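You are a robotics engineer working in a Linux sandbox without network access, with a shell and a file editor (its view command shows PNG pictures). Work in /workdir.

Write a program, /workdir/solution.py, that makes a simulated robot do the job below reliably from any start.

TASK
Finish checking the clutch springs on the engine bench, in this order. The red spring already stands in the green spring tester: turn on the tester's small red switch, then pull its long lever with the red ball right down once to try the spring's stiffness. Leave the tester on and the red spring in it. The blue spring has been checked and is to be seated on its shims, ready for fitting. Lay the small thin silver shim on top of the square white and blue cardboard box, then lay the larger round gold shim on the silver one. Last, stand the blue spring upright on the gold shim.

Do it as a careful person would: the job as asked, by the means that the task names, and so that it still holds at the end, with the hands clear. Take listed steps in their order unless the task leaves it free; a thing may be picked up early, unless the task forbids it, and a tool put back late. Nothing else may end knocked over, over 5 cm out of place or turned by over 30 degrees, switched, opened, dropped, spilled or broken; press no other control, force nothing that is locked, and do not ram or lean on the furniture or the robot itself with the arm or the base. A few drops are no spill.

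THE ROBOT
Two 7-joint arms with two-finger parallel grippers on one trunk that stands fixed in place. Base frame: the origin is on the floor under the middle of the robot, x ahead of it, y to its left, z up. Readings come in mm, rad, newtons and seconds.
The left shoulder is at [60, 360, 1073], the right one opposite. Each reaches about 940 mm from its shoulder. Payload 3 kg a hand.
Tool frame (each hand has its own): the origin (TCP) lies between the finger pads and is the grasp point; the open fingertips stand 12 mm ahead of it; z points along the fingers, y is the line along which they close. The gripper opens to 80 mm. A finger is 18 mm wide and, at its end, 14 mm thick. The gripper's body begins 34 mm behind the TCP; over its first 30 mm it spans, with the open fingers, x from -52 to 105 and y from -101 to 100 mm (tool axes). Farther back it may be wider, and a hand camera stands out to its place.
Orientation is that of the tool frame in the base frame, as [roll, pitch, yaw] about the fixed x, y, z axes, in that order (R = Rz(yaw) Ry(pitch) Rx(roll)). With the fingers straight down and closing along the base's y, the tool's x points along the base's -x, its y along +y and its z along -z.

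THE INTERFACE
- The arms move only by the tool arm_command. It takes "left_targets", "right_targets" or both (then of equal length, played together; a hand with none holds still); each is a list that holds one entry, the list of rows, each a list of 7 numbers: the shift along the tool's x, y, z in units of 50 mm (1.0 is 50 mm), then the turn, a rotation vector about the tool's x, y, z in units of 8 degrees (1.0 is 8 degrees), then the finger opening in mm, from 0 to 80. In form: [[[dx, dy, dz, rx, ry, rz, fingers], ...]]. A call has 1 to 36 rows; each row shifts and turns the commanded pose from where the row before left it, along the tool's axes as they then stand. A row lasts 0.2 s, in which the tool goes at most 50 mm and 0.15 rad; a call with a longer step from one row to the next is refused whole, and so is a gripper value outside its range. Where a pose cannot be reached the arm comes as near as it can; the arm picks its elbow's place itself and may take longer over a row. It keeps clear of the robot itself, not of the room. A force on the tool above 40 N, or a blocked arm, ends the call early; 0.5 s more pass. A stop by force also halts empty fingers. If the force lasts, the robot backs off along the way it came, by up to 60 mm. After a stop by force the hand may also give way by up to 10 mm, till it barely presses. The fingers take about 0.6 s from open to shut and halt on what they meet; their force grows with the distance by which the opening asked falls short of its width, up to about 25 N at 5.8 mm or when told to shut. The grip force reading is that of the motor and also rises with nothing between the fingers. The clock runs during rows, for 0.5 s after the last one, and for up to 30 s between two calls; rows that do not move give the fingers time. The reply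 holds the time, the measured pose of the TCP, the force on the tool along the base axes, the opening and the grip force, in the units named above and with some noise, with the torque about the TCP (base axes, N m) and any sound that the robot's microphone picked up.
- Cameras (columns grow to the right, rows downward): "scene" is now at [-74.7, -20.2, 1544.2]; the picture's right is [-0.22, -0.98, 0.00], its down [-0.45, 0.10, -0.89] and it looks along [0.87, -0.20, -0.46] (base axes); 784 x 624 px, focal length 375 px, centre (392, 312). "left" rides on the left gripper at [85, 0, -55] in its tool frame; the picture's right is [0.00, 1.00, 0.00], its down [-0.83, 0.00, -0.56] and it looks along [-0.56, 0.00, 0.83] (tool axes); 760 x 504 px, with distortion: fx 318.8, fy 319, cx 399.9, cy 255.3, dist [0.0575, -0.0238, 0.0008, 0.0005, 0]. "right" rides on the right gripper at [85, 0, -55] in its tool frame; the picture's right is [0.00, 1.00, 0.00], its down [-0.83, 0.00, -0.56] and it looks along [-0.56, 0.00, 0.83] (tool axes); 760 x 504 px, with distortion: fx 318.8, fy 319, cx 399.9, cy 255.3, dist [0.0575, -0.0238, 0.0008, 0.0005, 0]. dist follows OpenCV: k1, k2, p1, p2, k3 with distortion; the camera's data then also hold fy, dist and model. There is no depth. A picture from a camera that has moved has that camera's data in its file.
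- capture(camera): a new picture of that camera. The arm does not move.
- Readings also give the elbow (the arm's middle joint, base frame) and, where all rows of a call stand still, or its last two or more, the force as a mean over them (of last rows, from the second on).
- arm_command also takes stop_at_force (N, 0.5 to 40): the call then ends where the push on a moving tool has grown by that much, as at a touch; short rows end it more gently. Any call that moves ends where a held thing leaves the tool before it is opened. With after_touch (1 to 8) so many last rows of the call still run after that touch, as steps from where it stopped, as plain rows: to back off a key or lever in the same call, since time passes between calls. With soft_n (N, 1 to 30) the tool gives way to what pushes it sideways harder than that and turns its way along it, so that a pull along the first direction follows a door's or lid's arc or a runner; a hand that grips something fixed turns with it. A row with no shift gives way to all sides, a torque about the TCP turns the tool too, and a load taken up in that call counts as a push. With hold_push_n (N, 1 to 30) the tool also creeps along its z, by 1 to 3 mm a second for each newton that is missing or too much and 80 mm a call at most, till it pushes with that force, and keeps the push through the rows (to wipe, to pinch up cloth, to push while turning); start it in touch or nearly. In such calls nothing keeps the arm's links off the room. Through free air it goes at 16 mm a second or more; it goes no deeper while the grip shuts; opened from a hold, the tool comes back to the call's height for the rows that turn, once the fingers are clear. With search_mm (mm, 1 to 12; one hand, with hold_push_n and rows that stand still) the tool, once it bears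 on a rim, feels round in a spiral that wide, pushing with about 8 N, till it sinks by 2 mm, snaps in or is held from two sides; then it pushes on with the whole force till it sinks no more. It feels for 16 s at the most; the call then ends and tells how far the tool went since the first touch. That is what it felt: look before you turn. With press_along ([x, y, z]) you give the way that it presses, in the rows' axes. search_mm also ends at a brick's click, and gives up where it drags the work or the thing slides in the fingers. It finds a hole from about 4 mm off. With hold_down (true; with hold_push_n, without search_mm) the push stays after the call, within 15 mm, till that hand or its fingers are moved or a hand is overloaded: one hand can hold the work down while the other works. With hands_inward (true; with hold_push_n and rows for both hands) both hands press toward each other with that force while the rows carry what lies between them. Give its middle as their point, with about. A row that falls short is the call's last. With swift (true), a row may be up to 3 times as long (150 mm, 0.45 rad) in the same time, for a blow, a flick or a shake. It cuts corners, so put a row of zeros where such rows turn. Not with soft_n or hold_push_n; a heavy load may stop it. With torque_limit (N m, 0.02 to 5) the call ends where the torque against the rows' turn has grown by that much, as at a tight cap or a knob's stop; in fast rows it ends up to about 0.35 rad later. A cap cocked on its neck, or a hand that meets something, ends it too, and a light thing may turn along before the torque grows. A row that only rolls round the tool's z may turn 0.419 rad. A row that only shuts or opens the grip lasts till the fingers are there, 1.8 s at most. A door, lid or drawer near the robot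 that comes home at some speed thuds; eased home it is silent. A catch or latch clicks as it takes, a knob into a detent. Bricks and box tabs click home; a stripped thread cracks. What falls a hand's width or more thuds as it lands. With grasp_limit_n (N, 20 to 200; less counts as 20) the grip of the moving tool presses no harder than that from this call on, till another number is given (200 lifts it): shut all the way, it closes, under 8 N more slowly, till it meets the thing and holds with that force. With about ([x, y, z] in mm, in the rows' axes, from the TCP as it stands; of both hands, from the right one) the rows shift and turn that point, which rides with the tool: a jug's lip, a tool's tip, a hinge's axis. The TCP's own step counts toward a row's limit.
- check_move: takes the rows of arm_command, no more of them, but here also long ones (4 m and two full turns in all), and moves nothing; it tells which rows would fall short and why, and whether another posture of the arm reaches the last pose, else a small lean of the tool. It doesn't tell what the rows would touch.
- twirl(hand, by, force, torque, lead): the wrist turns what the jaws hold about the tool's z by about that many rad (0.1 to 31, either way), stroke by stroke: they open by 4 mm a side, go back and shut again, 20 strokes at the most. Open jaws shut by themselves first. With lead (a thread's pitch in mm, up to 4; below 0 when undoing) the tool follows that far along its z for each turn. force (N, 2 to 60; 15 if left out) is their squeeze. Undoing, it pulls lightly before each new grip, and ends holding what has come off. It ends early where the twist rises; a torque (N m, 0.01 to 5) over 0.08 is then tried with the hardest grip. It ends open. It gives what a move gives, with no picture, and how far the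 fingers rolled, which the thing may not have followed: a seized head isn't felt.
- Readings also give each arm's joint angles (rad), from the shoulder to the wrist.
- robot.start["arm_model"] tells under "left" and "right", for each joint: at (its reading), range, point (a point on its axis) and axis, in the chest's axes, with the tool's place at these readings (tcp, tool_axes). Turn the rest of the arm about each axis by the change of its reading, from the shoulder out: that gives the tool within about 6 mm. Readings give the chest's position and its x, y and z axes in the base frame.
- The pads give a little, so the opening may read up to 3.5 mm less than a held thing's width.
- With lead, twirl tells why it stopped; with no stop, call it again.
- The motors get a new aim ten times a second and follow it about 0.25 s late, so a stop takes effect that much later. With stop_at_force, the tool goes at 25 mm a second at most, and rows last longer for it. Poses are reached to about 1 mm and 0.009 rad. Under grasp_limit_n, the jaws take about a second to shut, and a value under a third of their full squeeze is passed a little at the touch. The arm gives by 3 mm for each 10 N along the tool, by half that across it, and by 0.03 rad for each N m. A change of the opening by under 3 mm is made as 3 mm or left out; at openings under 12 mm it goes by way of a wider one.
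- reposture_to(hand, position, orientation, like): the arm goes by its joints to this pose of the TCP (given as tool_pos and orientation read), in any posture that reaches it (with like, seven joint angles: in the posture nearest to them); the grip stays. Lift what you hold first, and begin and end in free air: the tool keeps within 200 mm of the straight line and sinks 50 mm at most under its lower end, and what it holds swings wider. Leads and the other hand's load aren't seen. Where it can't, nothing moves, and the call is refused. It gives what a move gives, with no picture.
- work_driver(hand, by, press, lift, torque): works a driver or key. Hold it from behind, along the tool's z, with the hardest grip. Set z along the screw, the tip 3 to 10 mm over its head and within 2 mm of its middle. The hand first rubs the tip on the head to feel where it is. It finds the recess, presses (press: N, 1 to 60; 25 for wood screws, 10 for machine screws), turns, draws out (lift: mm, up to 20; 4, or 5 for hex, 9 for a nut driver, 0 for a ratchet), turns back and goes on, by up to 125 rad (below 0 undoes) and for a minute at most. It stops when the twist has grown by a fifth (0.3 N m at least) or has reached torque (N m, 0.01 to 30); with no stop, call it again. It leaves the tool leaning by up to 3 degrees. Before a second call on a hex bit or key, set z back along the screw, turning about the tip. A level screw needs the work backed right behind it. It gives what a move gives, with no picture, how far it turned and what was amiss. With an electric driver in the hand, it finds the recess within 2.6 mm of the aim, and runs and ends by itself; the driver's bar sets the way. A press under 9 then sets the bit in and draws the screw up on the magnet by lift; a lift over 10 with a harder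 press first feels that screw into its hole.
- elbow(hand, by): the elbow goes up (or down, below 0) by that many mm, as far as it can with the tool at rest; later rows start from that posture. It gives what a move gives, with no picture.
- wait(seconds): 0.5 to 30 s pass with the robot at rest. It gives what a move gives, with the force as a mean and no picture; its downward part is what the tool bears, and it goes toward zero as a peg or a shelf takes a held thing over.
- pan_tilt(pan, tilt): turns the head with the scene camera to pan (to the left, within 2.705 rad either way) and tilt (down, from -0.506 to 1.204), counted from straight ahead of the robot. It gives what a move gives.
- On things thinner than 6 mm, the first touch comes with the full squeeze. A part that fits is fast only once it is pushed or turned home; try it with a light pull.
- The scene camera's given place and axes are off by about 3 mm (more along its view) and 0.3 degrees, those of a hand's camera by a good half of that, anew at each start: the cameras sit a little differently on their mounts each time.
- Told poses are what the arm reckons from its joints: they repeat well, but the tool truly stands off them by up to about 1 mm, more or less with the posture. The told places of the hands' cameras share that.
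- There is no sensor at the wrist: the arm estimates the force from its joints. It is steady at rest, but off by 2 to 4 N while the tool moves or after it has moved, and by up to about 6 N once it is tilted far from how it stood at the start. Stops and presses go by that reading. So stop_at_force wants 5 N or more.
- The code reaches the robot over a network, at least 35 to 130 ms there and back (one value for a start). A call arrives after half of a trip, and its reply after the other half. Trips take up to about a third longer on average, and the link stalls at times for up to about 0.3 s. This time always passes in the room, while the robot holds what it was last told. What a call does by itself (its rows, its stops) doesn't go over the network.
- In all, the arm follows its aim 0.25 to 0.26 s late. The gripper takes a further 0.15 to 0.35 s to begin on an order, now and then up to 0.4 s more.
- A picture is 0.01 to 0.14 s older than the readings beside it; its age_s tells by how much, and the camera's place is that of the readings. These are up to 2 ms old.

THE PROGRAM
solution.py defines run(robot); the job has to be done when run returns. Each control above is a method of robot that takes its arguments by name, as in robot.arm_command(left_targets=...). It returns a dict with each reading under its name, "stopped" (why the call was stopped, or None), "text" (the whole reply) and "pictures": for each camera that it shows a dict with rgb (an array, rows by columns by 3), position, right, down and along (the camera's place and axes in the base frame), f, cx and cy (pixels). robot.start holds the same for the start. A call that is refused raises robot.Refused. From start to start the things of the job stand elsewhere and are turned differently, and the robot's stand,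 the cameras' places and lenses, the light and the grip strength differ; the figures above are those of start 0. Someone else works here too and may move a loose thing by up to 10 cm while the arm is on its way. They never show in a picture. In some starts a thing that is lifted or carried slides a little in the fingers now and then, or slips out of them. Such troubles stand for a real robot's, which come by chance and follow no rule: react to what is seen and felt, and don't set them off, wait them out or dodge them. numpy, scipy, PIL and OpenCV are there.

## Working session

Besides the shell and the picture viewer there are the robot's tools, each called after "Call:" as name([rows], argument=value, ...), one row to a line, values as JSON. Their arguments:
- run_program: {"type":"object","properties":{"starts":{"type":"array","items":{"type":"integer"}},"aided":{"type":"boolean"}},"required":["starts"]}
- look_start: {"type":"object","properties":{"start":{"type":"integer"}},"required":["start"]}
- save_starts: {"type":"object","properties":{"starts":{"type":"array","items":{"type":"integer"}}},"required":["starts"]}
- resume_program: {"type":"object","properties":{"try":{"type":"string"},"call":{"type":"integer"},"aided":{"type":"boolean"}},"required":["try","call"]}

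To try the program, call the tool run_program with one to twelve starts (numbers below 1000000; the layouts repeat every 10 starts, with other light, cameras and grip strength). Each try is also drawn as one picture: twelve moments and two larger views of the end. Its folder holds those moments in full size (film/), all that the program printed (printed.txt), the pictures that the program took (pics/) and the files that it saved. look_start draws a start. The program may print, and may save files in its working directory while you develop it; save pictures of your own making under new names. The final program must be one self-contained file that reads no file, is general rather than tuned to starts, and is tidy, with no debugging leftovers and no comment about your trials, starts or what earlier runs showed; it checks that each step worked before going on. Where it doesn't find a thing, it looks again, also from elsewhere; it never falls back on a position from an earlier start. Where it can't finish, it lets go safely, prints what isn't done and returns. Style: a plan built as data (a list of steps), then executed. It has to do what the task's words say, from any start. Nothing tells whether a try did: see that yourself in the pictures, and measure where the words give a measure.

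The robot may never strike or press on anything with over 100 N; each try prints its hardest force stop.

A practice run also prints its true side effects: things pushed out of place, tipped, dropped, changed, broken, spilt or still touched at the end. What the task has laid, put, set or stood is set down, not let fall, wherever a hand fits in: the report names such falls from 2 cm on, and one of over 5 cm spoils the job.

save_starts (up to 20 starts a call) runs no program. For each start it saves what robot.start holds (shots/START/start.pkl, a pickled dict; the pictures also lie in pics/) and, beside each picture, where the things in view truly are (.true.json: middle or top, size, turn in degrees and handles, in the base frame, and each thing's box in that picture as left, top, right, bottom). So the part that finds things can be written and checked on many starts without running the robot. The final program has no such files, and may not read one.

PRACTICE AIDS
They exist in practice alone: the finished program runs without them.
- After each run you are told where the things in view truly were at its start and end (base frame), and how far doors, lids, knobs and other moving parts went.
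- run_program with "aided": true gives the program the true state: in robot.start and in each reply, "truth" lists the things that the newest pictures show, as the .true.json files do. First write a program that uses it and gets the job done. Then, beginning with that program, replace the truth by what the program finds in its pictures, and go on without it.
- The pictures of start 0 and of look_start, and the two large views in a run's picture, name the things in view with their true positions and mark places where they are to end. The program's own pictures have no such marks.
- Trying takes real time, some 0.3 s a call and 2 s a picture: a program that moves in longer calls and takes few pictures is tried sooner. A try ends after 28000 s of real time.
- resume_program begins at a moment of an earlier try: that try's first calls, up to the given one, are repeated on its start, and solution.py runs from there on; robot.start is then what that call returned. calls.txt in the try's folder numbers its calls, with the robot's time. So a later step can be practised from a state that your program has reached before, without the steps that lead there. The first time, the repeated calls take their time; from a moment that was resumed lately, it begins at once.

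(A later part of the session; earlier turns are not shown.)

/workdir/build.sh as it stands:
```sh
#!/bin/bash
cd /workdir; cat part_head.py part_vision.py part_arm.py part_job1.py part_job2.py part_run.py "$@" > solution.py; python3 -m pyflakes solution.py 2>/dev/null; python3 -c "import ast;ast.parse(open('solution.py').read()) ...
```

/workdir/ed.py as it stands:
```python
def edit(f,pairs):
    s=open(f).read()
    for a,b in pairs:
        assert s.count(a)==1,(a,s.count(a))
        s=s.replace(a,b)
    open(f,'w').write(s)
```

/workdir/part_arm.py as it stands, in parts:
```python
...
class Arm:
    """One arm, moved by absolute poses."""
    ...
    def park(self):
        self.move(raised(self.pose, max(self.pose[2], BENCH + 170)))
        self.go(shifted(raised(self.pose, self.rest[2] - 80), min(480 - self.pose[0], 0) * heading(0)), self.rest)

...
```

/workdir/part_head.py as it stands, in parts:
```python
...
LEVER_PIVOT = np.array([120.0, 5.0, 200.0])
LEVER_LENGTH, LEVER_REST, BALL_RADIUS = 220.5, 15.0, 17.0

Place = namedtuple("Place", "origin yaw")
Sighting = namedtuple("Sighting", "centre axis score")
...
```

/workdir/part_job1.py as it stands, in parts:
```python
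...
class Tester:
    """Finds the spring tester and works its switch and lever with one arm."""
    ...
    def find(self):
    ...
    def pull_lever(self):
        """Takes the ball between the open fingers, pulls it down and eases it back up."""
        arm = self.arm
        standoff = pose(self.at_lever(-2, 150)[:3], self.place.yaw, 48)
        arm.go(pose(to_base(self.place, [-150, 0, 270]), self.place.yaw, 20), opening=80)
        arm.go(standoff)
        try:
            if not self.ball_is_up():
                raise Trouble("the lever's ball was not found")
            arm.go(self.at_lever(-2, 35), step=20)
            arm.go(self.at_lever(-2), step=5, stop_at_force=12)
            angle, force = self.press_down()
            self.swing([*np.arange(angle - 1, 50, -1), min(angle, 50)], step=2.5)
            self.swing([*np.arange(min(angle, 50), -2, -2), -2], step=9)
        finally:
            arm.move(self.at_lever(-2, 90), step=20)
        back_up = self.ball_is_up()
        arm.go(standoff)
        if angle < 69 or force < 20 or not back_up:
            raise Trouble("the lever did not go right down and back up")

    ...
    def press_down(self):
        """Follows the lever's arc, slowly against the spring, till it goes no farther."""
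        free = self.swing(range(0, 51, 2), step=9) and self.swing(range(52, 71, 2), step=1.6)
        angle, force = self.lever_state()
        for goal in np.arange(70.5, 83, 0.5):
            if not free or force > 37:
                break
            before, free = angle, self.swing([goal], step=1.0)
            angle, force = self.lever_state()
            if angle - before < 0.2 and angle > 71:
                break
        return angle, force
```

Call:
run_program(starts=[210,211,212,213,214,215,216,217,218,219])

```text
start 210: the program ran to its end; ended at 229 s after 127 calls; force stops 0; side effects: none; picture: runs/045_start210/film.png
truly, at the start (base frame, mm): spring tester switch middle [718.0, -220.0, 902.0], turned to 0.0 degrees (shut 0.0, open 90.0); spring tester lever middle [822.0, -215.0, 1183.0], turned to -0.0 degrees (shut 0.0, open 80.0); 2.00 mm valve shim middle [636.0, 173.0, 881.0], turned -163.0 degrees; clutch kit box middle [691.0, -5.0, 905.0], turned 118.0 degrees; ride height shim middle [533.0, -55.0, 883.0], turned 40.0 degrees; clutch spring middle [513.0, -182.0, 892.0], turned -101.0 degrees
truly, at the end (base frame, mm): spring tester switch middle [718.0, -220.0, 902.0], turned to 90.0 degrees (shut 0.0, open 90.0); spring tester lever middle [822.0, -215.0, 1183.0], turned to -0.0 degrees (shut 0.0, open 80.0); clutch kit box middle [691.0, -5.0, 905.0], turned 118.0 degrees; ride height shim middle [690.0, -5.0, 935.0], turned -9.0 degrees; clutch spring middle [691.0, -5.0, 950.0], turned -120.0 degrees; cylinder head middle [583.0, -520.0, 925.0], turned 98.0 degrees; job card pad middle [550.0, 436.0, 884.0], turned -94.0 degrees
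truly, parts that move: spring tester switch turns from 0 (shut) to 90 (open) degrees: 0 at the start, 0 to 90 on the way, 90 at the end; spring tester lever turns from 0 (shut) to 80 (open) degrees: -0 at the start, -0 to 73.1 on the way, -0 at the end; upper coils slides from 0 (shut) to 14 (open) mm: -0 at the start, -0 to 14 on the way, -0 at the end; spring tester ram slides from 0 (shut) to 55 (open) mm: -0 at the start, -0 to 50.3 on the way, -0 at the end; keys drawer slides from 0 (shut) to 377 (open) mm: 0 at the start, 0 to 0 on the way, 0 at the end; spanners drawer slides from 0 (shut) to 377 (open) mm: 0 at the start, 0 to 0 on the way, 0 at the end; 2.55 drawer slides from 0 (shut) to 115 (open) mm: -0 at the start, -0 to -0 on the way, -0 at the end; 2.25 drawer slides from 0 (shut) to 115 (open) mm: -0 at the start, -0 to -0 on the way, -0 at the end
Trying again: the blue spring is no longer where it was
The job is done.

start 211: the program ran to its end; ended at 234 s after 122 calls; force stops 0; side effects: none; picture: runs/045_start211/film.png
truly, at the start (base frame, mm): spring tester switch middle [718.0, -170.0, 902.0], turned to 0.0 degrees (shut 0.0, open 90.0); spring tester lever middle [822.0, -165.0, 1183.0], turned to -0.0 degrees (shut 0.0, open 80.0); 2.00 mm valve shim middle [660.0, -137.0, 881.0], turned -149.0 degrees; clutch kit box middle [685.0, 92.0, 905.0], turned -132.0 degrees; ride height shim middle [482.0, 155.0, 883.0], turned -77.0 degrees; clutch spring middle [475.0, -101.0, 892.0], turned -7.0 degrees
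truly, at the end (base frame, mm): spring tester switch middle [718.0, -170.0, 902.0], turned to 90.0 degrees (shut 0.0, open 90.0); spring tester lever middle [822.0, -165.0, 1183.0], turned to -0.0 degrees (shut 0.0, open 80.0); clutch kit box middle [685.0, 92.0, 905.0], turned -132.0 degrees; ride height shim middle [687.0, 91.0, 935.0], turned -90.0 degrees; clutch spring middle [687.0, 90.0, 950.0], turned -23.0 degrees; cylinder head middle [583.0, -470.0, 925.0], turned 98.0 degrees; job card pad middle [526.0, 520.0, 884.0], turned -94.0 degrees
truly, parts that move: spring tester switch turns from 0 (shut) to 90 (open) degrees: 0 at the start, 0 to 90 on the way, 90 at the end; spring tester lever turns from 0 (shut) to 80 (open) degrees: -0 at the start, -0 to 73 on the way, -0 at the end; upper coils slides from 0 (shut) to 14 (open) mm: -0 at the start, -0 to 14 on the way, -0 at the end; spring tester ram slides from 0 (shut) to 55 (open) mm: -0 at the start, -0 to 50.2 on the way, -0 at the end; keys drawer slides from 0 (shut) to 377 (open) mm: 0 at the start, 0 to 0 on the way, 0 at the end; spanners drawer slides from 0 (shut) to 377 (open) mm: 0 at the start, 0 to 0 on the way, 0 at the end; 2.55 drawer slides from 0 (shut) to 115 (open) mm: -0 at the start, -0 to -0 on the way, -0 at the end; 2.25 drawer slides from 0 (shut) to 115 (open) mm: -0 at the start, -0 to -0 on the way, -0 at the end
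The job is done.

start 212: the program ran to its end; ended at 218 s after 119 calls; force stops 0; side effects: none; picture: runs/045_start212/film.png
truly, at the start (base frame, mm): spring tester switch middle [768.0, -170.0, 902.0], turned to 0.0 degrees (shut 0.0, open 90.0); spring tester lever middle [872.0, -165.0, 1183.0], turned to -0.0 degrees (shut 0.0, open 80.0); 2.00 mm valve shim middle [642.0, 123.0, 881.0], turned 145.0 degrees; clutch kit box middle [786.0, 119.0, 905.0], turned -158.0 degrees; ride height shim middle [680.0, 421.0, 883.0], turned 107.0 degrees; clutch spring middle [530.0, -69.0, 892.0], turned -10.0 degrees
truly, at the end (base frame, mm): spring tester switch middle [768.0, -170.0, 902.0], turned to 90.0 degrees (shut 0.0, open 90.0); spring tester lever middle [872.0, -165.0, 1183.0], turned to -0.0 degrees (shut 0.0, open 80.0); clutch kit box middle [786.0, 119.0, 905.0], turned -158.0 degrees; ride height shim middle [792.0, 123.0, 935.0], turned 82.0 degrees; clutch spring middle [792.0, 123.0, 950.0], turned -18.0 degrees; cylinder head middle [633.0, -469.0, 925.0], turned 98.0 degrees; job card pad middle [600.0, 560.0, 884.0], turned -94.0 degrees
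truly, parts that move: spring tester switch turns from 0 (shut) to 90 (open) degrees: 0 at the start, 0 to 90 on the way, 90 at the end; spring tester lever turns from 0 (shut) to 80 (open) degrees: -0 at the start, -0 to 71.9 on the way, -0 at the end; upper coils slides from 0 (shut) to 14 (open) mm: -0 at the start, -0 to 13.3 on the way, -0 at the end; spring tester ram slides from 0 (shut) to 55 (open) mm: -0 at the start, -0 to 49.4 on the way, -0 at the end; keys drawer slides from 0 (shut) to 377 (open) mm: 0 at the start, 0 to 0 on the way, 0 at the end; spanners drawer slides from 0 (shut) to 377 (open) mm: 0 at the start, 0 to 0 on the way, 0 at the end; 2.55 drawer slides from 0 (shut) to 115 (open) mm: -0 at the start, -0 to -0 on the way, -0 at the end; 2.25 drawer slides from 0 (shut) to 115 (open) mm: -0 at the start, -0 to -0 on the way, -0 at the end
The job is done.

start 213: the program ran to its end; ended at 224 s after 120 calls; force stops 0; side effects: none; picture: runs/045_start213/film.png
truly, at the start (base frame, mm): spring tester switch middle [718.0, -170.0, 902.0], turned to 0.0 degrees (shut 0.0, open 90.0); spring tester lever middle [822.0, -165.0, 1183.0], turned to -0.0 degrees (shut 0.0, open 80.0); 2.00 mm valve shim middle [605.0, 195.0, 881.0], turned 164.0 degrees; clutch kit box middle [752.0, 109.0, 905.0], turned 20.0 degrees; ride height shim middle [646.0, 377.0, 883.0], turned 118.0 degrees; clutch spring middle [587.0, -89.0, 892.0], turned 43.0 degrees
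truly, at the end (base frame, mm): spring tester switch middle [718.0, -170.0, 902.0], turned to 90.0 degrees (shut 0.0, open 90.0); spring tester lever middle [822.0, -165.0, 1183.0], turned to -0.0 degrees (shut 0.0, open 80.0); clutch kit box middle [752.0, 109.0, 905.0], turned 20.0 degrees; ride height shim middle [751.0, 109.0, 935.0], turned 97.0 degrees; clutch spring middle [752.0, 109.0, 950.0], turned 71.0 degrees; cylinder head middle [583.0, -470.0, 925.0], turned 98.0 degrees; job card pad middle [550.0, 576.0, 884.0], turned -94.0 degrees
truly, parts that move: spring tester switch turns from 0 (shut) to 90 (open) degrees: 0 at the start, 0 to 90 on the way, 90 at the end; spring tester lever turns from 0 (shut) to 80 (open) degrees: -0 at the start, -0 to 73 on the way, -0 at the end; upper coils slides from 0 (shut) to 14 (open) mm: -0 at the start, -0 to 14 on the way, -0 at the end; spring tester ram slides from 0 (shut) to 55 (open) mm: -0 at the start, -0 to 50.2 on the way, -0 at the end; keys drawer slides from 0 (shut) to 377 (open) mm: 0 at the start, 0 to 0 on the way, 0 at the end; spanners drawer slides from 0 (shut) to 377 (open) mm: 0 at the start, 0 to 0 on the way, 0 at the end; 2.55 drawer slides from 0 (shut) to 115 (open) mm: -0 at the start, -0 to -0 on the way, -0 at the end; 2.25 drawer slides from 0 (shut) to 115 (open) mm: -0 at the start, -0 to -0 on the way, -0 at the end
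The job is done.

start 214: the program ran to its end; ended at 223 s after 121 calls; force stops 0; side effects: none; picture: runs/045_start214/film.png
truly, at the start (base frame, mm): spring tester switch middle [718.0, -170.0, 902.0], turned to 0.0 degrees (shut 0.0, open 90.0); spring tester lever middle [822.0, -165.0, 1183.0], turned to -0.0 degrees (shut 0.0, open 80.0); 2.00 mm valve shim middle [613.0, 188.0, 881.0], turned 22.0 degrees; clutch kit box middle [795.0, 71.0, 905.0], turned 104.0 degrees; ride height shim middle [484.0, 99.0, 883.0], turned 21.0 degrees; clutch spring middle [685.0, -94.0, 892.0], turned 55.0 degrees
truly, at the end (base frame, mm): spring tester switch middle [718.0, -170.0, 902.0], turned to 90.0 degrees (shut 0.0, open 90.0); spring tester lever middle [822.0, -165.0, 1183.0], turned to -0.0 degrees (shut 0.0, open 80.0); clutch kit box middle [795.0, 71.0, 905.0], turned 104.0 degrees; ride height shim middle [798.0, 68.0, 935.0], turned 15.0 degrees; clutch spring middle [799.0, 68.0, 950.0], turned 68.0 degrees; cylinder head middle [583.0, -469.0, 925.0], turned 98.0 degrees; job card pad middle [550.0, 479.0, 884.0], turned -94.0 degrees
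truly, parts that move: spring tester switch turns from 0 (shut) to 90 (open) degrees: 0 at the start, 0 to 90 on the way, 90 at the end; spring tester lever turns from 0 (shut) to 80 (open) degrees: -0 at the start, -0 to 73 on the way, -0 at the end; upper coils slides from 0 (shut) to 14 (open) mm: -0 at the start, -0 to 14 on the way, -0 at the end; spring tester ram slides from 0 (shut) to 55 (open) mm: -0 at the start, -0 to 50.2 on the way, -0 at the end; keys drawer slides from 0 (shut) to 377 (open) mm: 0 at the start, 0 to 0 on the way, 0 at the end; spanners drawer slides from 0 (shut) to 377 (open) mm: 0 at the start, 0 to 0 on the way, 0 at the end; 2.55 drawer slides from 0 (shut) to 115 (open) mm: -0 at the start, -0 to -0 on the way, -0 at the end; 2.25 drawer slides from 0 (shut) to 115 (open) mm: -0 at the start, -0 to -0 on the way, -0 at the end
The job is done.

start 215: the program ran to its end; ended at 244 s after 136 calls; force stops 0; side effects: none; picture: runs/045_start215/film.png
truly, at the start (base frame, mm): spring tester switch middle [718.0, -120.0, 902.0], turned to 0.0 degrees (shut 0.0, open 90.0); spring tester lever middle [822.0, -115.0, 1183.0], turned to -0.0 degrees (shut 0.0, open 80.0); 2.00 mm valve shim middle [598.0, 126.0, 881.0], turned 13.0 degrees; clutch kit box middle [792.0, 260.0, 905.0], turned -82.0 degrees; ride height shim middle [640.0, 467.0, 883.0], turned -171.0 degrees; clutch spring middle [509.0, 53.0, 892.0], turned -9.0 degrees
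truly, at the end (base frame, mm): spring tester switch middle [718.0, -120.0, 902.0], turned to 90.0 degrees (shut 0.0, open 90.0); spring tester lever middle [822.0, -115.0, 1183.0], turned to -0.0 degrees (shut 0.0, open 80.0); clutch kit box middle [792.0, 260.0, 905.0], turned -82.0 degrees; ride height shim middle [798.0, 261.0, 935.0], turned 127.0 degrees; clutch spring middle [801.0, 259.0, 950.0], turned -8.0 degrees; cylinder head middle [583.0, -420.0, 925.0], turned 98.0 degrees
truly, parts that move: spring tester switch turns from 0 (shut) to 90 (open) degrees: 0 at the start, 0 to 90 on the way, 90 at the end; spring tester lever turns from 0 (shut) to 80 (open) degrees: -0 at the start, -0 to 73 on the way, -0 at the end; upper coils slides from 0 (shut) to 14 (open) mm: -0 at the start, -0 to 14 on the way, -0 at the end; spring tester ram slides from 0 (shut) to 55 (open) mm: -0 at the start, -0 to 50.2 on the way, -0 at the end; keys drawer slides from 0 (shut) to 377 (open) mm: 0 at the start, 0 to 0 on the way, 0 at the end; spanners drawer slides from 0 (shut) to 377 (open) mm: 0 at the start, 0 to 0 on the way, 0 at the end; 2.55 drawer slides from 0 (shut) to 115 (open) mm: -0 at the start, -0 to -0 on the way, -0 at the end; 2.25 drawer slides from 0 (shut) to 115 (open) mm: -0 at the start, -0 to -0 on the way, -0 at the end
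Trying again: the gold shim is no longer where it was
Trying again: the fingers did not close squarely on the blue spring
The job is done.

start 216: the program ran to its end; ended at 235 s after 129 calls; force stops 0; side effects: none; picture: runs/045_start216/film.png
truly, at the start (base frame, mm): spring tester switch middle [768.0, -120.0, 902.0], turned to 0.0 degrees (shut 0.0, open 90.0); spring tester lever middle [872.0, -115.0, 1183.0], turned to -0.0 degrees (shut 0.0, open 80.0); 2.00 mm valve shim middle [540.0, 45.0, 881.0], turned 93.0 degrees; clutch kit box middle [730.0, 227.0, 905.0], turned 25.0 degrees; ride height shim middle [589.0, 257.0, 883.0], turned -118.0 degrees; clutch spring middle [598.0, -11.0, 892.0], turned -168.0 degrees
truly, at the end (base frame, mm): spring tester switch middle [768.0, -120.0, 902.0], turned to 90.0 degrees (shut 0.0, open 90.0); spring tester lever middle [872.0, -115.0, 1183.0], turned to -0.0 degrees (shut 0.0, open 80.0); clutch kit box middle [730.0, 227.0, 905.0], turned 25.0 degrees; ride height shim middle [731.0, 227.0, 935.0], turned -133.0 degrees; clutch spring middle [735.0, 227.0, 950.0], turned 169.0 degrees; cylinder head middle [633.0, -419.0, 925.0], turned 98.0 degrees; job card pad middle [600.0, 526.0, 884.0], turned -94.0 degrees
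truly, parts that move: spring tester switch turns from 0 (shut) to 90 (open) degrees: 0 at the start, 0 to 90 on the way, 90 at the end; spring tester lever turns from 0 (shut) to 80 (open) degrees: -0 at the start, -0 to 73.1 on the way, -0 at the end; upper coils slides from 0 (shut) to 14 (open) mm: -0 at the start, -0 to 14 on the way, -0 at the end; spring tester ram slides from 0 (shut) to 55 (open) mm: -0 at the start, -0 to 50.2 on the way, -0 at the end; keys drawer slides from 0 (shut) to 377 (open) mm: 0 at the start, 0 to 0 on the way, 0 at the end; spanners drawer slides from 0 (shut) to 377 (open) mm: 0 at the start, 0 to 0 on the way, 0 at the end; 2.55 drawer slides from 0 (shut) to 115 (open) mm: -0 at the start, -0 to -0 on the way, -0 at the end; 2.25 drawer slides from 0 (shut) to 115 (open) mm: -0 at the start, -0 to -0 on the way, -0 at the end
Trying again: the fingers did not close squarely on the blue spring
The job is done.

start 217: the program ran to its end; ended at 231 s after 128 calls; force stops 0; side effects: none; picture: runs/045_start217/film.png
truly, at the start (base frame, mm): spring tester switch middle [768.0, -170.0, 902.0], turned to 0.0 degrees (shut 0.0, open 90.0); spring tester lever middle [872.0, -165.0, 1183.0], turned to -0.0 degrees (shut 0.0, open 80.0); 2.00 mm valve shim middle [692.0, 130.0, 881.0], turned -15.0 degrees; clutch kit box middle [850.0, 256.0, 905.0], turned 97.0 degrees; ride height shim middle [718.0, 194.0, 883.0], turned 10.0 degrees; clutch spring middle [620.0, -95.0, 892.0], turned -139.0 degrees
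truly, at the end (base frame, mm): spring tester switch middle [768.0, -170.0, 902.0], turned to 90.0 degrees (shut 0.0, open 90.0); spring tester lever middle [872.0, -165.0, 1183.0], turned to -0.0 degrees (shut 0.0, open 80.0); clutch kit box middle [850.0, 256.0, 905.0], turned 97.0 degrees; ride height shim middle [850.0, 253.0, 935.0], turned 1.0 degrees; clutch spring middle [849.0, 254.0, 950.0], turned -98.0 degrees; cylinder head middle [633.0, -470.0, 925.0], turned 98.0 degrees
truly, parts that move: spring tester switch turns from 0 (shut) to 90 (open) degrees: 0 at the start, 0 to 90 on the way, 90 at the end; spring tester lever turns from 0 (shut) to 80 (open) degrees: -0 at the start, -0 to 73 on the way, -0 at the end; upper coils slides from 0 (shut) to 14 (open) mm: -0 at the start, -0 to 14 on the way, -0 at the end; spring tester ram slides from 0 (shut) to 55 (open) mm: -0 at the start, -0 to 50.2 on the way, -0 at the end; keys drawer slides from 0 (shut) to 377 (open) mm: 0 at the start, 0 to 0 on the way, 0 at the end; spanners drawer slides from 0 (shut) to 377 (open) mm: 0 at the start, 0 to 0 on the way, 0 at the end; 2.55 drawer slides from 0 (shut) to 115 (open) mm: -0 at the start, -0 to -0 on the way, -0 at the end; 2.25 drawer slides from 0 (shut) to 115 (open) mm: -0 at the start, -0 to -0 on the way, -0 at the end
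Trying again: the blue spring is no longer where it was
The job is done.

start 218: the program ran to its end; ended at 227 s after 123 calls; force stops 0; side effects: none; picture: runs/045_start218/film.png
truly, at the start (base frame, mm): spring tester switch middle [718.0, -220.0, 902.0], turned to 0.0 degrees (shut 0.0, open 90.0); spring tester lever middle [822.0, -215.0, 1183.0], turned to -0.0 degrees (shut 0.0, open 80.0); 2.00 mm valve shim middle [588.0, 105.0, 881.0], turned -72.0 degrees; clutch kit box middle [781.0, 56.0, 905.0], turned 24.0 degrees; ride height shim middle [658.0, 229.0, 883.0], turned 92.0 degrees; clutch spring middle [654.0, -162.0, 892.0], turned 131.0 degrees
truly, at the end (base frame, mm): spring tester switch middle [718.0, -220.0, 902.0], turned to 90.0 degrees (shut 0.0, open 90.0); spring tester lever middle [822.0, -215.0, 1183.0], turned to -0.0 degrees (shut 0.0, open 80.0); clutch kit box middle [781.0, 56.0, 905.0], turned 24.0 degrees; ride height shim middle [784.0, 54.0, 935.0], turned 81.0 degrees; clutch spring middle [787.0, 53.0, 950.0], turned 157.0 degrees; job card pad middle [506.0, 470.0, 884.0], turned -94.0 degrees; cylinder head middle [583.0, -520.0, 925.0], turned 98.0 degrees
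truly, parts that move: spring tester switch turns from 0 (shut) to 90 (open) degrees: 0 at the start, 0 to 90 on the way, 90 at the end; spring tester lever turns from 0 (shut) to 80 (open) degrees: -0 at the start, -0 to 73.1 on the way, -0 at the end; upper coils slides from 0 (shut) to 14 (open) mm: -0 at the start, -0 to 14 on the way, -0 at the end; spring tester ram slides from 0 (shut) to 55 (open) mm: -0 at the start, -0 to 50.3 on the way, -0 at the end; keys drawer slides from 0 (shut) to 377 (open) mm: 0 at the start, 0 to 0 on the way, 0 at the end; spanners drawer slides from 0 (shut) to 377 (open) mm: 0 at the start, 0 to 0 on the way, 0 at the end; 2.55 drawer slides from 0 (shut) to 115 (open) mm: -0 at the start, -0 to -0 on the way, -0 at the end; 2.25 drawer slides from 0 (shut) to 115 (open) mm: -0 at the start, -0 to -0 on the way, -0 at the end
The job is done.

start 219: the program ran to its end; ended at 213 s after 120 calls; force stops 1, the hardest at 40 N; side effects: none; picture: runs/045_start219/film.png
truly, at the start (base frame, mm): spring tester switch middle [718.0, -120.0, 902.0], turned to 0.0 degrees (shut 0.0, open 90.0); spring tester lever middle [822.0, -115.0, 1183.0], turned to -0.0 degrees (shut 0.0, open 80.0); 2.00 mm valve shim middle [519.0, 94.0, 881.0], turned 21.0 degrees; clutch kit box middle [752.0, 304.0, 905.0], turned -132.0 degrees; ride height shim middle [622.0, 76.0, 883.0], turned 24.0 degrees; clutch spring middle [645.0, -43.0, 892.0], turned 32.0 degrees
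truly, at the end (base frame, mm): spring tester switch middle [718.0, -120.0, 902.0], turned to 90.0 degrees (shut 0.0, open 90.0); spring tester lever middle [822.0, -115.0, 1183.0], turned to -0.0 degrees (shut 0.0, open 80.0); clutch kit box middle [752.0, 304.0, 905.0], turned -132.0 degrees; ride height shim middle [753.0, 305.0, 935.0], turned 54.0 degrees; clutch spring middle [755.0, 305.0, 950.0], turned 85.0 degrees; cylinder head middle [583.0, -420.0, 925.0], turned 98.0 degrees; job card pad middle [550.0, 601.0, 884.0], turned -94.0 degrees
truly, parts that move: spring tester switch turns from 0 (shut) to 90 (open) degrees: 0 at the start, 0 to 90 on the way, 90 at the end; spring tester lever turns from 0 (shut) to 80 (open) degrees: -0 at the start, -0 to 73 on the way, -0 at the end; upper coils slides from 0 (shut) to 14 (open) mm: -0 at the start, -0 to 14 on the way, -0 at the end; spring tester ram slides from 0 (shut) to 55 (open) mm: -0 at the start, -0 to 50.2 on the way, -0 at the end; keys drawer slides from 0 (shut) to 377 (open) mm: 0 at the start, 0 to 0 on the way, 0 at the end; spanners drawer slides from 0 (shut) to 377 (open) mm: 0 at the start, 0 to 0 on the way, 0 at the end; 2.55 drawer slides from 0 (shut) to 115 (open) mm: -0 at the start, -0 to -0 on the way, -0 at the end; 2.25 drawer slides from 0 (shut) to 115 (open) mm: -0 at the start, -0 to -0 on the way, -0 at the end
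The job is done.
```

```bash
cd /workdir && for s in 212 213 219; do echo == $s; sed -n 22,58p runs/045_start$s/calls.txt | awk '{printf "%s:%s%s ", $1,$2,($4=="capture"?"c":"")}'; echo; done; grep -h press_down runs/0[34]*/trace.txt | tr -d '\n' | sed 's/press_down  -> //g'
```

```text
== 212
22:40.4c 23:41.9 24:43.9 25:49.6 26:57.4 27:60.7 28:61.6 29:62.6 30:63.5 31:64.5 32:65.5 33:66.4 34:67.3 35:68.3 36:69.2 37:70.2 38:71.1 39:72.1 40:73.0 41:80.8 42:84.5 43:90.5 44:92.2 45:93.2 46:93.4c 47:97.0 48:98.0 49:101.9 50:103.9 51:103.9c 52:106.8 53:106.9c 54:109.8 55:109.8c 56:119.7 57:119.7c 58:122.8 
== 213
22:41.6c 23:43.2 24:45.2 25:51.1 26:58.9 27:62.4 28:63.4 29:64.4 30:65.5 31:66.5 32:67.5 33:68.5 34:69.6 35:70.6 36:71.6 37:72.7 38:73.7 39:74.8 40:75.8 41:76.8 42:77.8 43:78.9 44:86.7 45:91.0 46:97.0 47:98.8 48:99.8 49:100.0c 50:103.6 51:104.7 52:108.5 53:110.5 54:110.7c 55:113.7 56:113.8c 57:116.8 58:116.9c 
== 219
22:39.8c 23:41.3 24:43.3 25:49.0 26:56.8 27:60.2 28:61.1 29:62.1 30:63.0 31:64.0 32:64.9 33:65.9 34:66.8 35:67.8 36:68.8 37:69.7 38:70.7 39:71.6 40:72.6 41:73.5 42:74.5 43:75.9 44:83.6 45:85.4 46:91.3 47:93.1 48:94.0 49:94.1c 50:97.6 51:98.5 52:102.5 53:104.5 54:104.5c 55:107.4 56:107.5c 57:110.4 58:110.5c 
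[73.54,32.44][73.63,37.76][73.76,37.46][73.47,34.04][73.60,37.82][73.18,35.41][73.47,34.70][73.52,34.75][73.71,35.90][73.52,33.69][73.55,33.66][73.50,30.59][73.63,27.80][73.55,37.02][73.71,34.38][73.52,34.17][73.60,39.74][73.62,36.78][73.58,32.51][73.46,30.89][73.57,35.44][73.60,34.45][73.57,33.28][73.62,28.08][70.68,26.44][73.42,37.51][73.60,32.24][73.61,33.86][73.57,34.95][73.57,35.59][73.28,31.59][70.69,25.67][73.55,34.09][73.55,35.60][73.71,37.93][73.62,37.97][73.47,38.08][73.60,37.56]
```

```bash
cd /workdir && cat > tail11.py <<'E'

_ls = Tester.lever_state
def _ls2(self):
    r = _ls(self); print('%.2f/%.0f' % r, end=' ', file=_LOG, flush=True); return r
Tester.lever_state = _ls2
def run(robot):
    left, right = Arm(robot, "left"), Arm(robot, "right")
    t = Tester(right); left.park(); t.find()
    t.pull_lever()
E
./build.sh dbg.py tail11.py
```

```text
(no output)
```

Call:
run_program(starts=[212,219,66])

```text
start 212: the program ran to its end; ended at 84 s after 42 calls; force stops 0; side effects: none; picture: runs/046_start212/film.png
truly, at the start (base frame, mm): spring tester switch middle [768.0, -170.0, 902.0], turned to 0.0 degrees (shut 0.0, open 90.0); spring tester lever middle [872.0, -165.0, 1183.0], turned to -0.0 degrees (shut 0.0, open 80.0); 2.00 mm valve shim middle [642.0, 123.0, 881.0], turned 145.0 degrees; clutch kit box middle [786.0, 119.0, 905.0], turned -158.0 degrees; ride height shim middle [680.0, 421.0, 883.0], turned 107.0 degrees; clutch spring middle [530.0, -69.0, 892.0], turned -10.0 degrees
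truly, at the end (base frame, mm): spring tester switch middle [768.0, -170.0, 902.0], turned to 0.0 degrees (shut 0.0, open 90.0); spring tester lever middle [872.0, -165.0, 1183.0], turned to -0.0 degrees (shut 0.0, open 80.0); 2.00 mm valve shim middle [642.0, 123.0, 881.0], turned 145.0 degrees; clutch kit box middle [786.0, 119.0, 905.0], turned -158.0 degrees; ride height shim middle [680.0, 421.0, 883.0], turned 107.0 degrees; clutch spring middle [530.0, -69.0, 892.0], turned -10.0 degrees; spring tester ram middle [880.0, -120.0, 1069.0], slid to -0.0 (shut 0.0, open 55.0); upper coils middle [880.0, -120.0, 967.0], slid to -0.0 (shut 0.0, open 14.0); job card pad middle [600.0, 560.0, 884.0], turned -94.0 degrees
truly, parts that move: spring tester switch turns from 0 (shut) to 90 (open) degrees: 0 at the start, 0 to 0 on the way, 0 at the end; spring tester lever turns from 0 (shut) to 80 (open) degrees: -0 at the start, -0 to 73 on the way, -0 at the end; upper coils slides from 0 (shut) to 14 (open) mm: -0 at the start, -0 to 14 on the way, -0 at the end; spring tester ram slides from 0 (shut) to 55 (open) mm: -0 at the start, -0 to 50.2 on the way, -0 at the end; keys drawer slides from 0 (shut) to 377 (open) mm: 0 at the start, 0 to 0 on the way, 0 at the end; spanners drawer slides from 0 (shut) to 377 (open) mm: 0 at the start, 0 to 0 on the way, 0 at the end; 2.55 drawer slides from 0 (shut) to 115 (open) mm: -0 at the start, -0 to -0 on the way, -0 at the end; 2.25 drawer slides from 0 (shut) to 115 (open) mm: -0 at the start, -0 to -0 on the way, -0 at the end

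start 219: the program ran to its end; ended at 83 s after 42 calls; force stops 0; side effects: none; picture: runs/046_start219/film.png
truly, at the start (base frame, mm): spring tester switch middle [718.0, -120.0, 902.0], turned to 0.0 degrees (shut 0.0, open 90.0); spring tester lever middle [822.0, -115.0, 1183.0], turned to -0.0 degrees (shut 0.0, open 80.0); 2.00 mm valve shim middle [519.0, 94.0, 881.0], turned 21.0 degrees; clutch kit box middle [752.0, 304.0, 905.0], turned -132.0 degrees; ride height shim middle [622.0, 76.0, 883.0], turned 24.0 degrees; clutch spring middle [645.0, -43.0, 892.0], turned 32.0 degrees
truly, at the end (base frame, mm): spring tester switch middle [718.0, -120.0, 902.0], turned to 0.0 degrees (shut 0.0, open 90.0); spring tester lever middle [822.0, -115.0, 1183.0], turned to -0.0 degrees (shut 0.0, open 80.0); 2.00 mm valve shim middle [519.0, 94.0, 881.0], turned 21.0 degrees; clutch kit box middle [752.0, 304.0, 905.0], turned -132.0 degrees; ride height shim middle [622.0, 76.0, 883.0], turned 24.0 degrees; clutch spring middle [645.0, -43.0, 892.0], turned 32.0 degrees; spring tester ram middle [830.0, -70.0, 1069.0], slid to -0.0 (shut 0.0, open 55.0); job card pad middle [550.0, 601.0, 884.0], turned -94.0 degrees; upper coils middle [830.0, -70.0, 967.0], slid to -0.0 (shut 0.0, open 14.0)
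truly, parts that move: spring tester switch turns from 0 (shut) to 90 (open) degrees: 0 at the start, 0 to 0 on the way, 0 at the end; spring tester lever turns from 0 (shut) to 80 (open) degrees: -0 at the start, -0 to 73 on the way, -0 at the end; upper coils slides from 0 (shut) to 14 (open) mm: -0 at the start, -0 to 14 on the way, -0 at the end; spring tester ram slides from 0 (shut) to 55 (open) mm: -0 at the start, -0 to 50.2 on the way, -0 at the end; keys drawer slides from 0 (shut) to 377 (open) mm: 0 at the start, 0 to 0 on the way, 0 at the end; spanners drawer slides from 0 (shut) to 377 (open) mm: 0 at the start, 0 to 0 on the way, 0 at the end; 2.55 drawer slides from 0 (shut) to 115 (open) mm: -0 at the start, -0 to -0 on the way, -0 at the end; 2.25 drawer slides from 0 (shut) to 115 (open) mm: -0 at the start, -0 to -0 on the way, -0 at the end

start 66: the program ran to its end; ended at 86 s after 41 calls; force stops 0; side effects: none; picture: runs/046_start66/film.png
truly, at the start (base frame, mm): spring tester switch middle [768.0, -120.0, 902.0], turned to 0.0 degrees (shut 0.0, open 90.0); spring tester lever middle [872.0, -115.0, 1183.0], turned to -0.0 degrees (shut 0.0, open 80.0); 2.00 mm valve shim middle [540.0, 45.0, 881.0], turned 93.0 degrees; clutch kit box middle [730.0, 227.0, 905.0], turned 25.0 degrees; ride height shim middle [589.0, 257.0, 883.0], turned -118.0 degrees; clutch spring middle [598.0, -11.0, 892.0], turned -168.0 degrees
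truly, at the end (base frame, mm): spring tester switch middle [768.0, -120.0, 902.0], turned to 0.0 degrees (shut 0.0, open 90.0); spring tester lever middle [872.0, -115.0, 1183.0], turned to -0.0 degrees (shut 0.0, open 80.0); 2.00 mm valve shim middle [540.0, 45.0, 881.0], turned 93.0 degrees; clutch kit box middle [730.0, 227.0, 905.0], turned 25.0 degrees; ride height shim middle [589.0, 257.0, 883.0], turned -118.0 degrees; clutch spring middle [598.0, -11.0, 892.0], turned -168.0 degrees; spring tester ram middle [880.0, -70.0, 1069.0], slid to -0.0 (shut 0.0, open 55.0); job card pad middle [600.0, 526.0, 884.0], turned -94.0 degrees; upper coils middle [880.0, -70.0, 967.0], slid to -0.0 (shut 0.0, open 14.0)
truly, parts that move: spring tester switch turns from 0 (shut) to 90 (open) degrees: 0 at the start, 0 to 0 on the way, 0 at the end; spring tester lever turns from 0 (shut) to 80 (open) degrees: -0 at the start, -0 to 73 on the way, -0 at the end; upper coils slides from 0 (shut) to 14 (open) mm: -0 at the start, -0 to 14 on the way, -0 at the end; spring tester ram slides from 0 (shut) to 55 (open) mm: -0 at the start, -0 to 50.2 on the way, -0 at the end; keys drawer slides from 0 (shut) to 377 (open) mm: 0 at the start, 0 to 0 on the way, 0 at the end; spanners drawer slides from 0 (shut) to 377 (open) mm: 0 at the start, 0 to 0 on the way, 0 at the end; 2.55 drawer slides from 0 (shut) to 115 (open) mm: -0 at the start, -0 to -0 on the way, -0 at the end; 2.25 drawer slides from 0 (shut) to 115 (open) mm: -0 at the start, -0 to -0 on the way, -0 at the end
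```

```bash
cd /workdir && grep -h "press_down\|STOP" runs/046_start*/trace.txt | cut -c1-330
```

```text
66.47/20 66.95/19 67.36/20 68.11/20 68.43/21 68.73/22 69.09/24 69.55/22 69.92/24 70.49/24 71.03/25 71.55/27 71.88/26 72.22/27 72.72/26 73.29/28 73.45/30 press_down  -> [73.45,30.12]
66.73/23 67.16/23 67.56/23 68.08/24 68.36/26 68.88/26 69.53/26 69.74/25 70.31/28 70.75/28 71.32/29 71.74/30 72.13/30 72.55/29 72.99/30 73.43/32 73.54/35 press_down  -> [73.54,34.89]
66.78/20 67.19/21 67.68/21 67.99/20 68.43/21 68.75/23 69.25/23 69.79/24 70.26/25 70.57/25 71.15/26 71.61/27 71.98/27 72.40/26 72.97/27 73.13/28 press_down  -> [73.13,28.15]
```

```bash
cd /workdir && python3 - <<'E'
from ed import edit
edit('part_head.py',[("LEVER_LENGTH, LEVER_REST, BALL_RADIUS = 220.5, 15.0, 17.0\n","LEVER_LENGTH, LEVER_REST, BALL_RADIUS = 220.5, 15.0, 17.0\nLEVER_TRAVEL = 73.0  # till the coils of a clutch spring close up\n")])
edit('part_job1.py',[("if angle - before < 0.2 and angle > 71:","if angle - before < 0.2 and angle > LEVER_TRAVEL:"),
("if angle < 69 or force < 20 or not back_up:","if angle < LEVER_TRAVEL - 4 or force < 20 or not back_up:")])
E
./build.sh && cp solution.py good_047.py
```

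```text
(no output)
```

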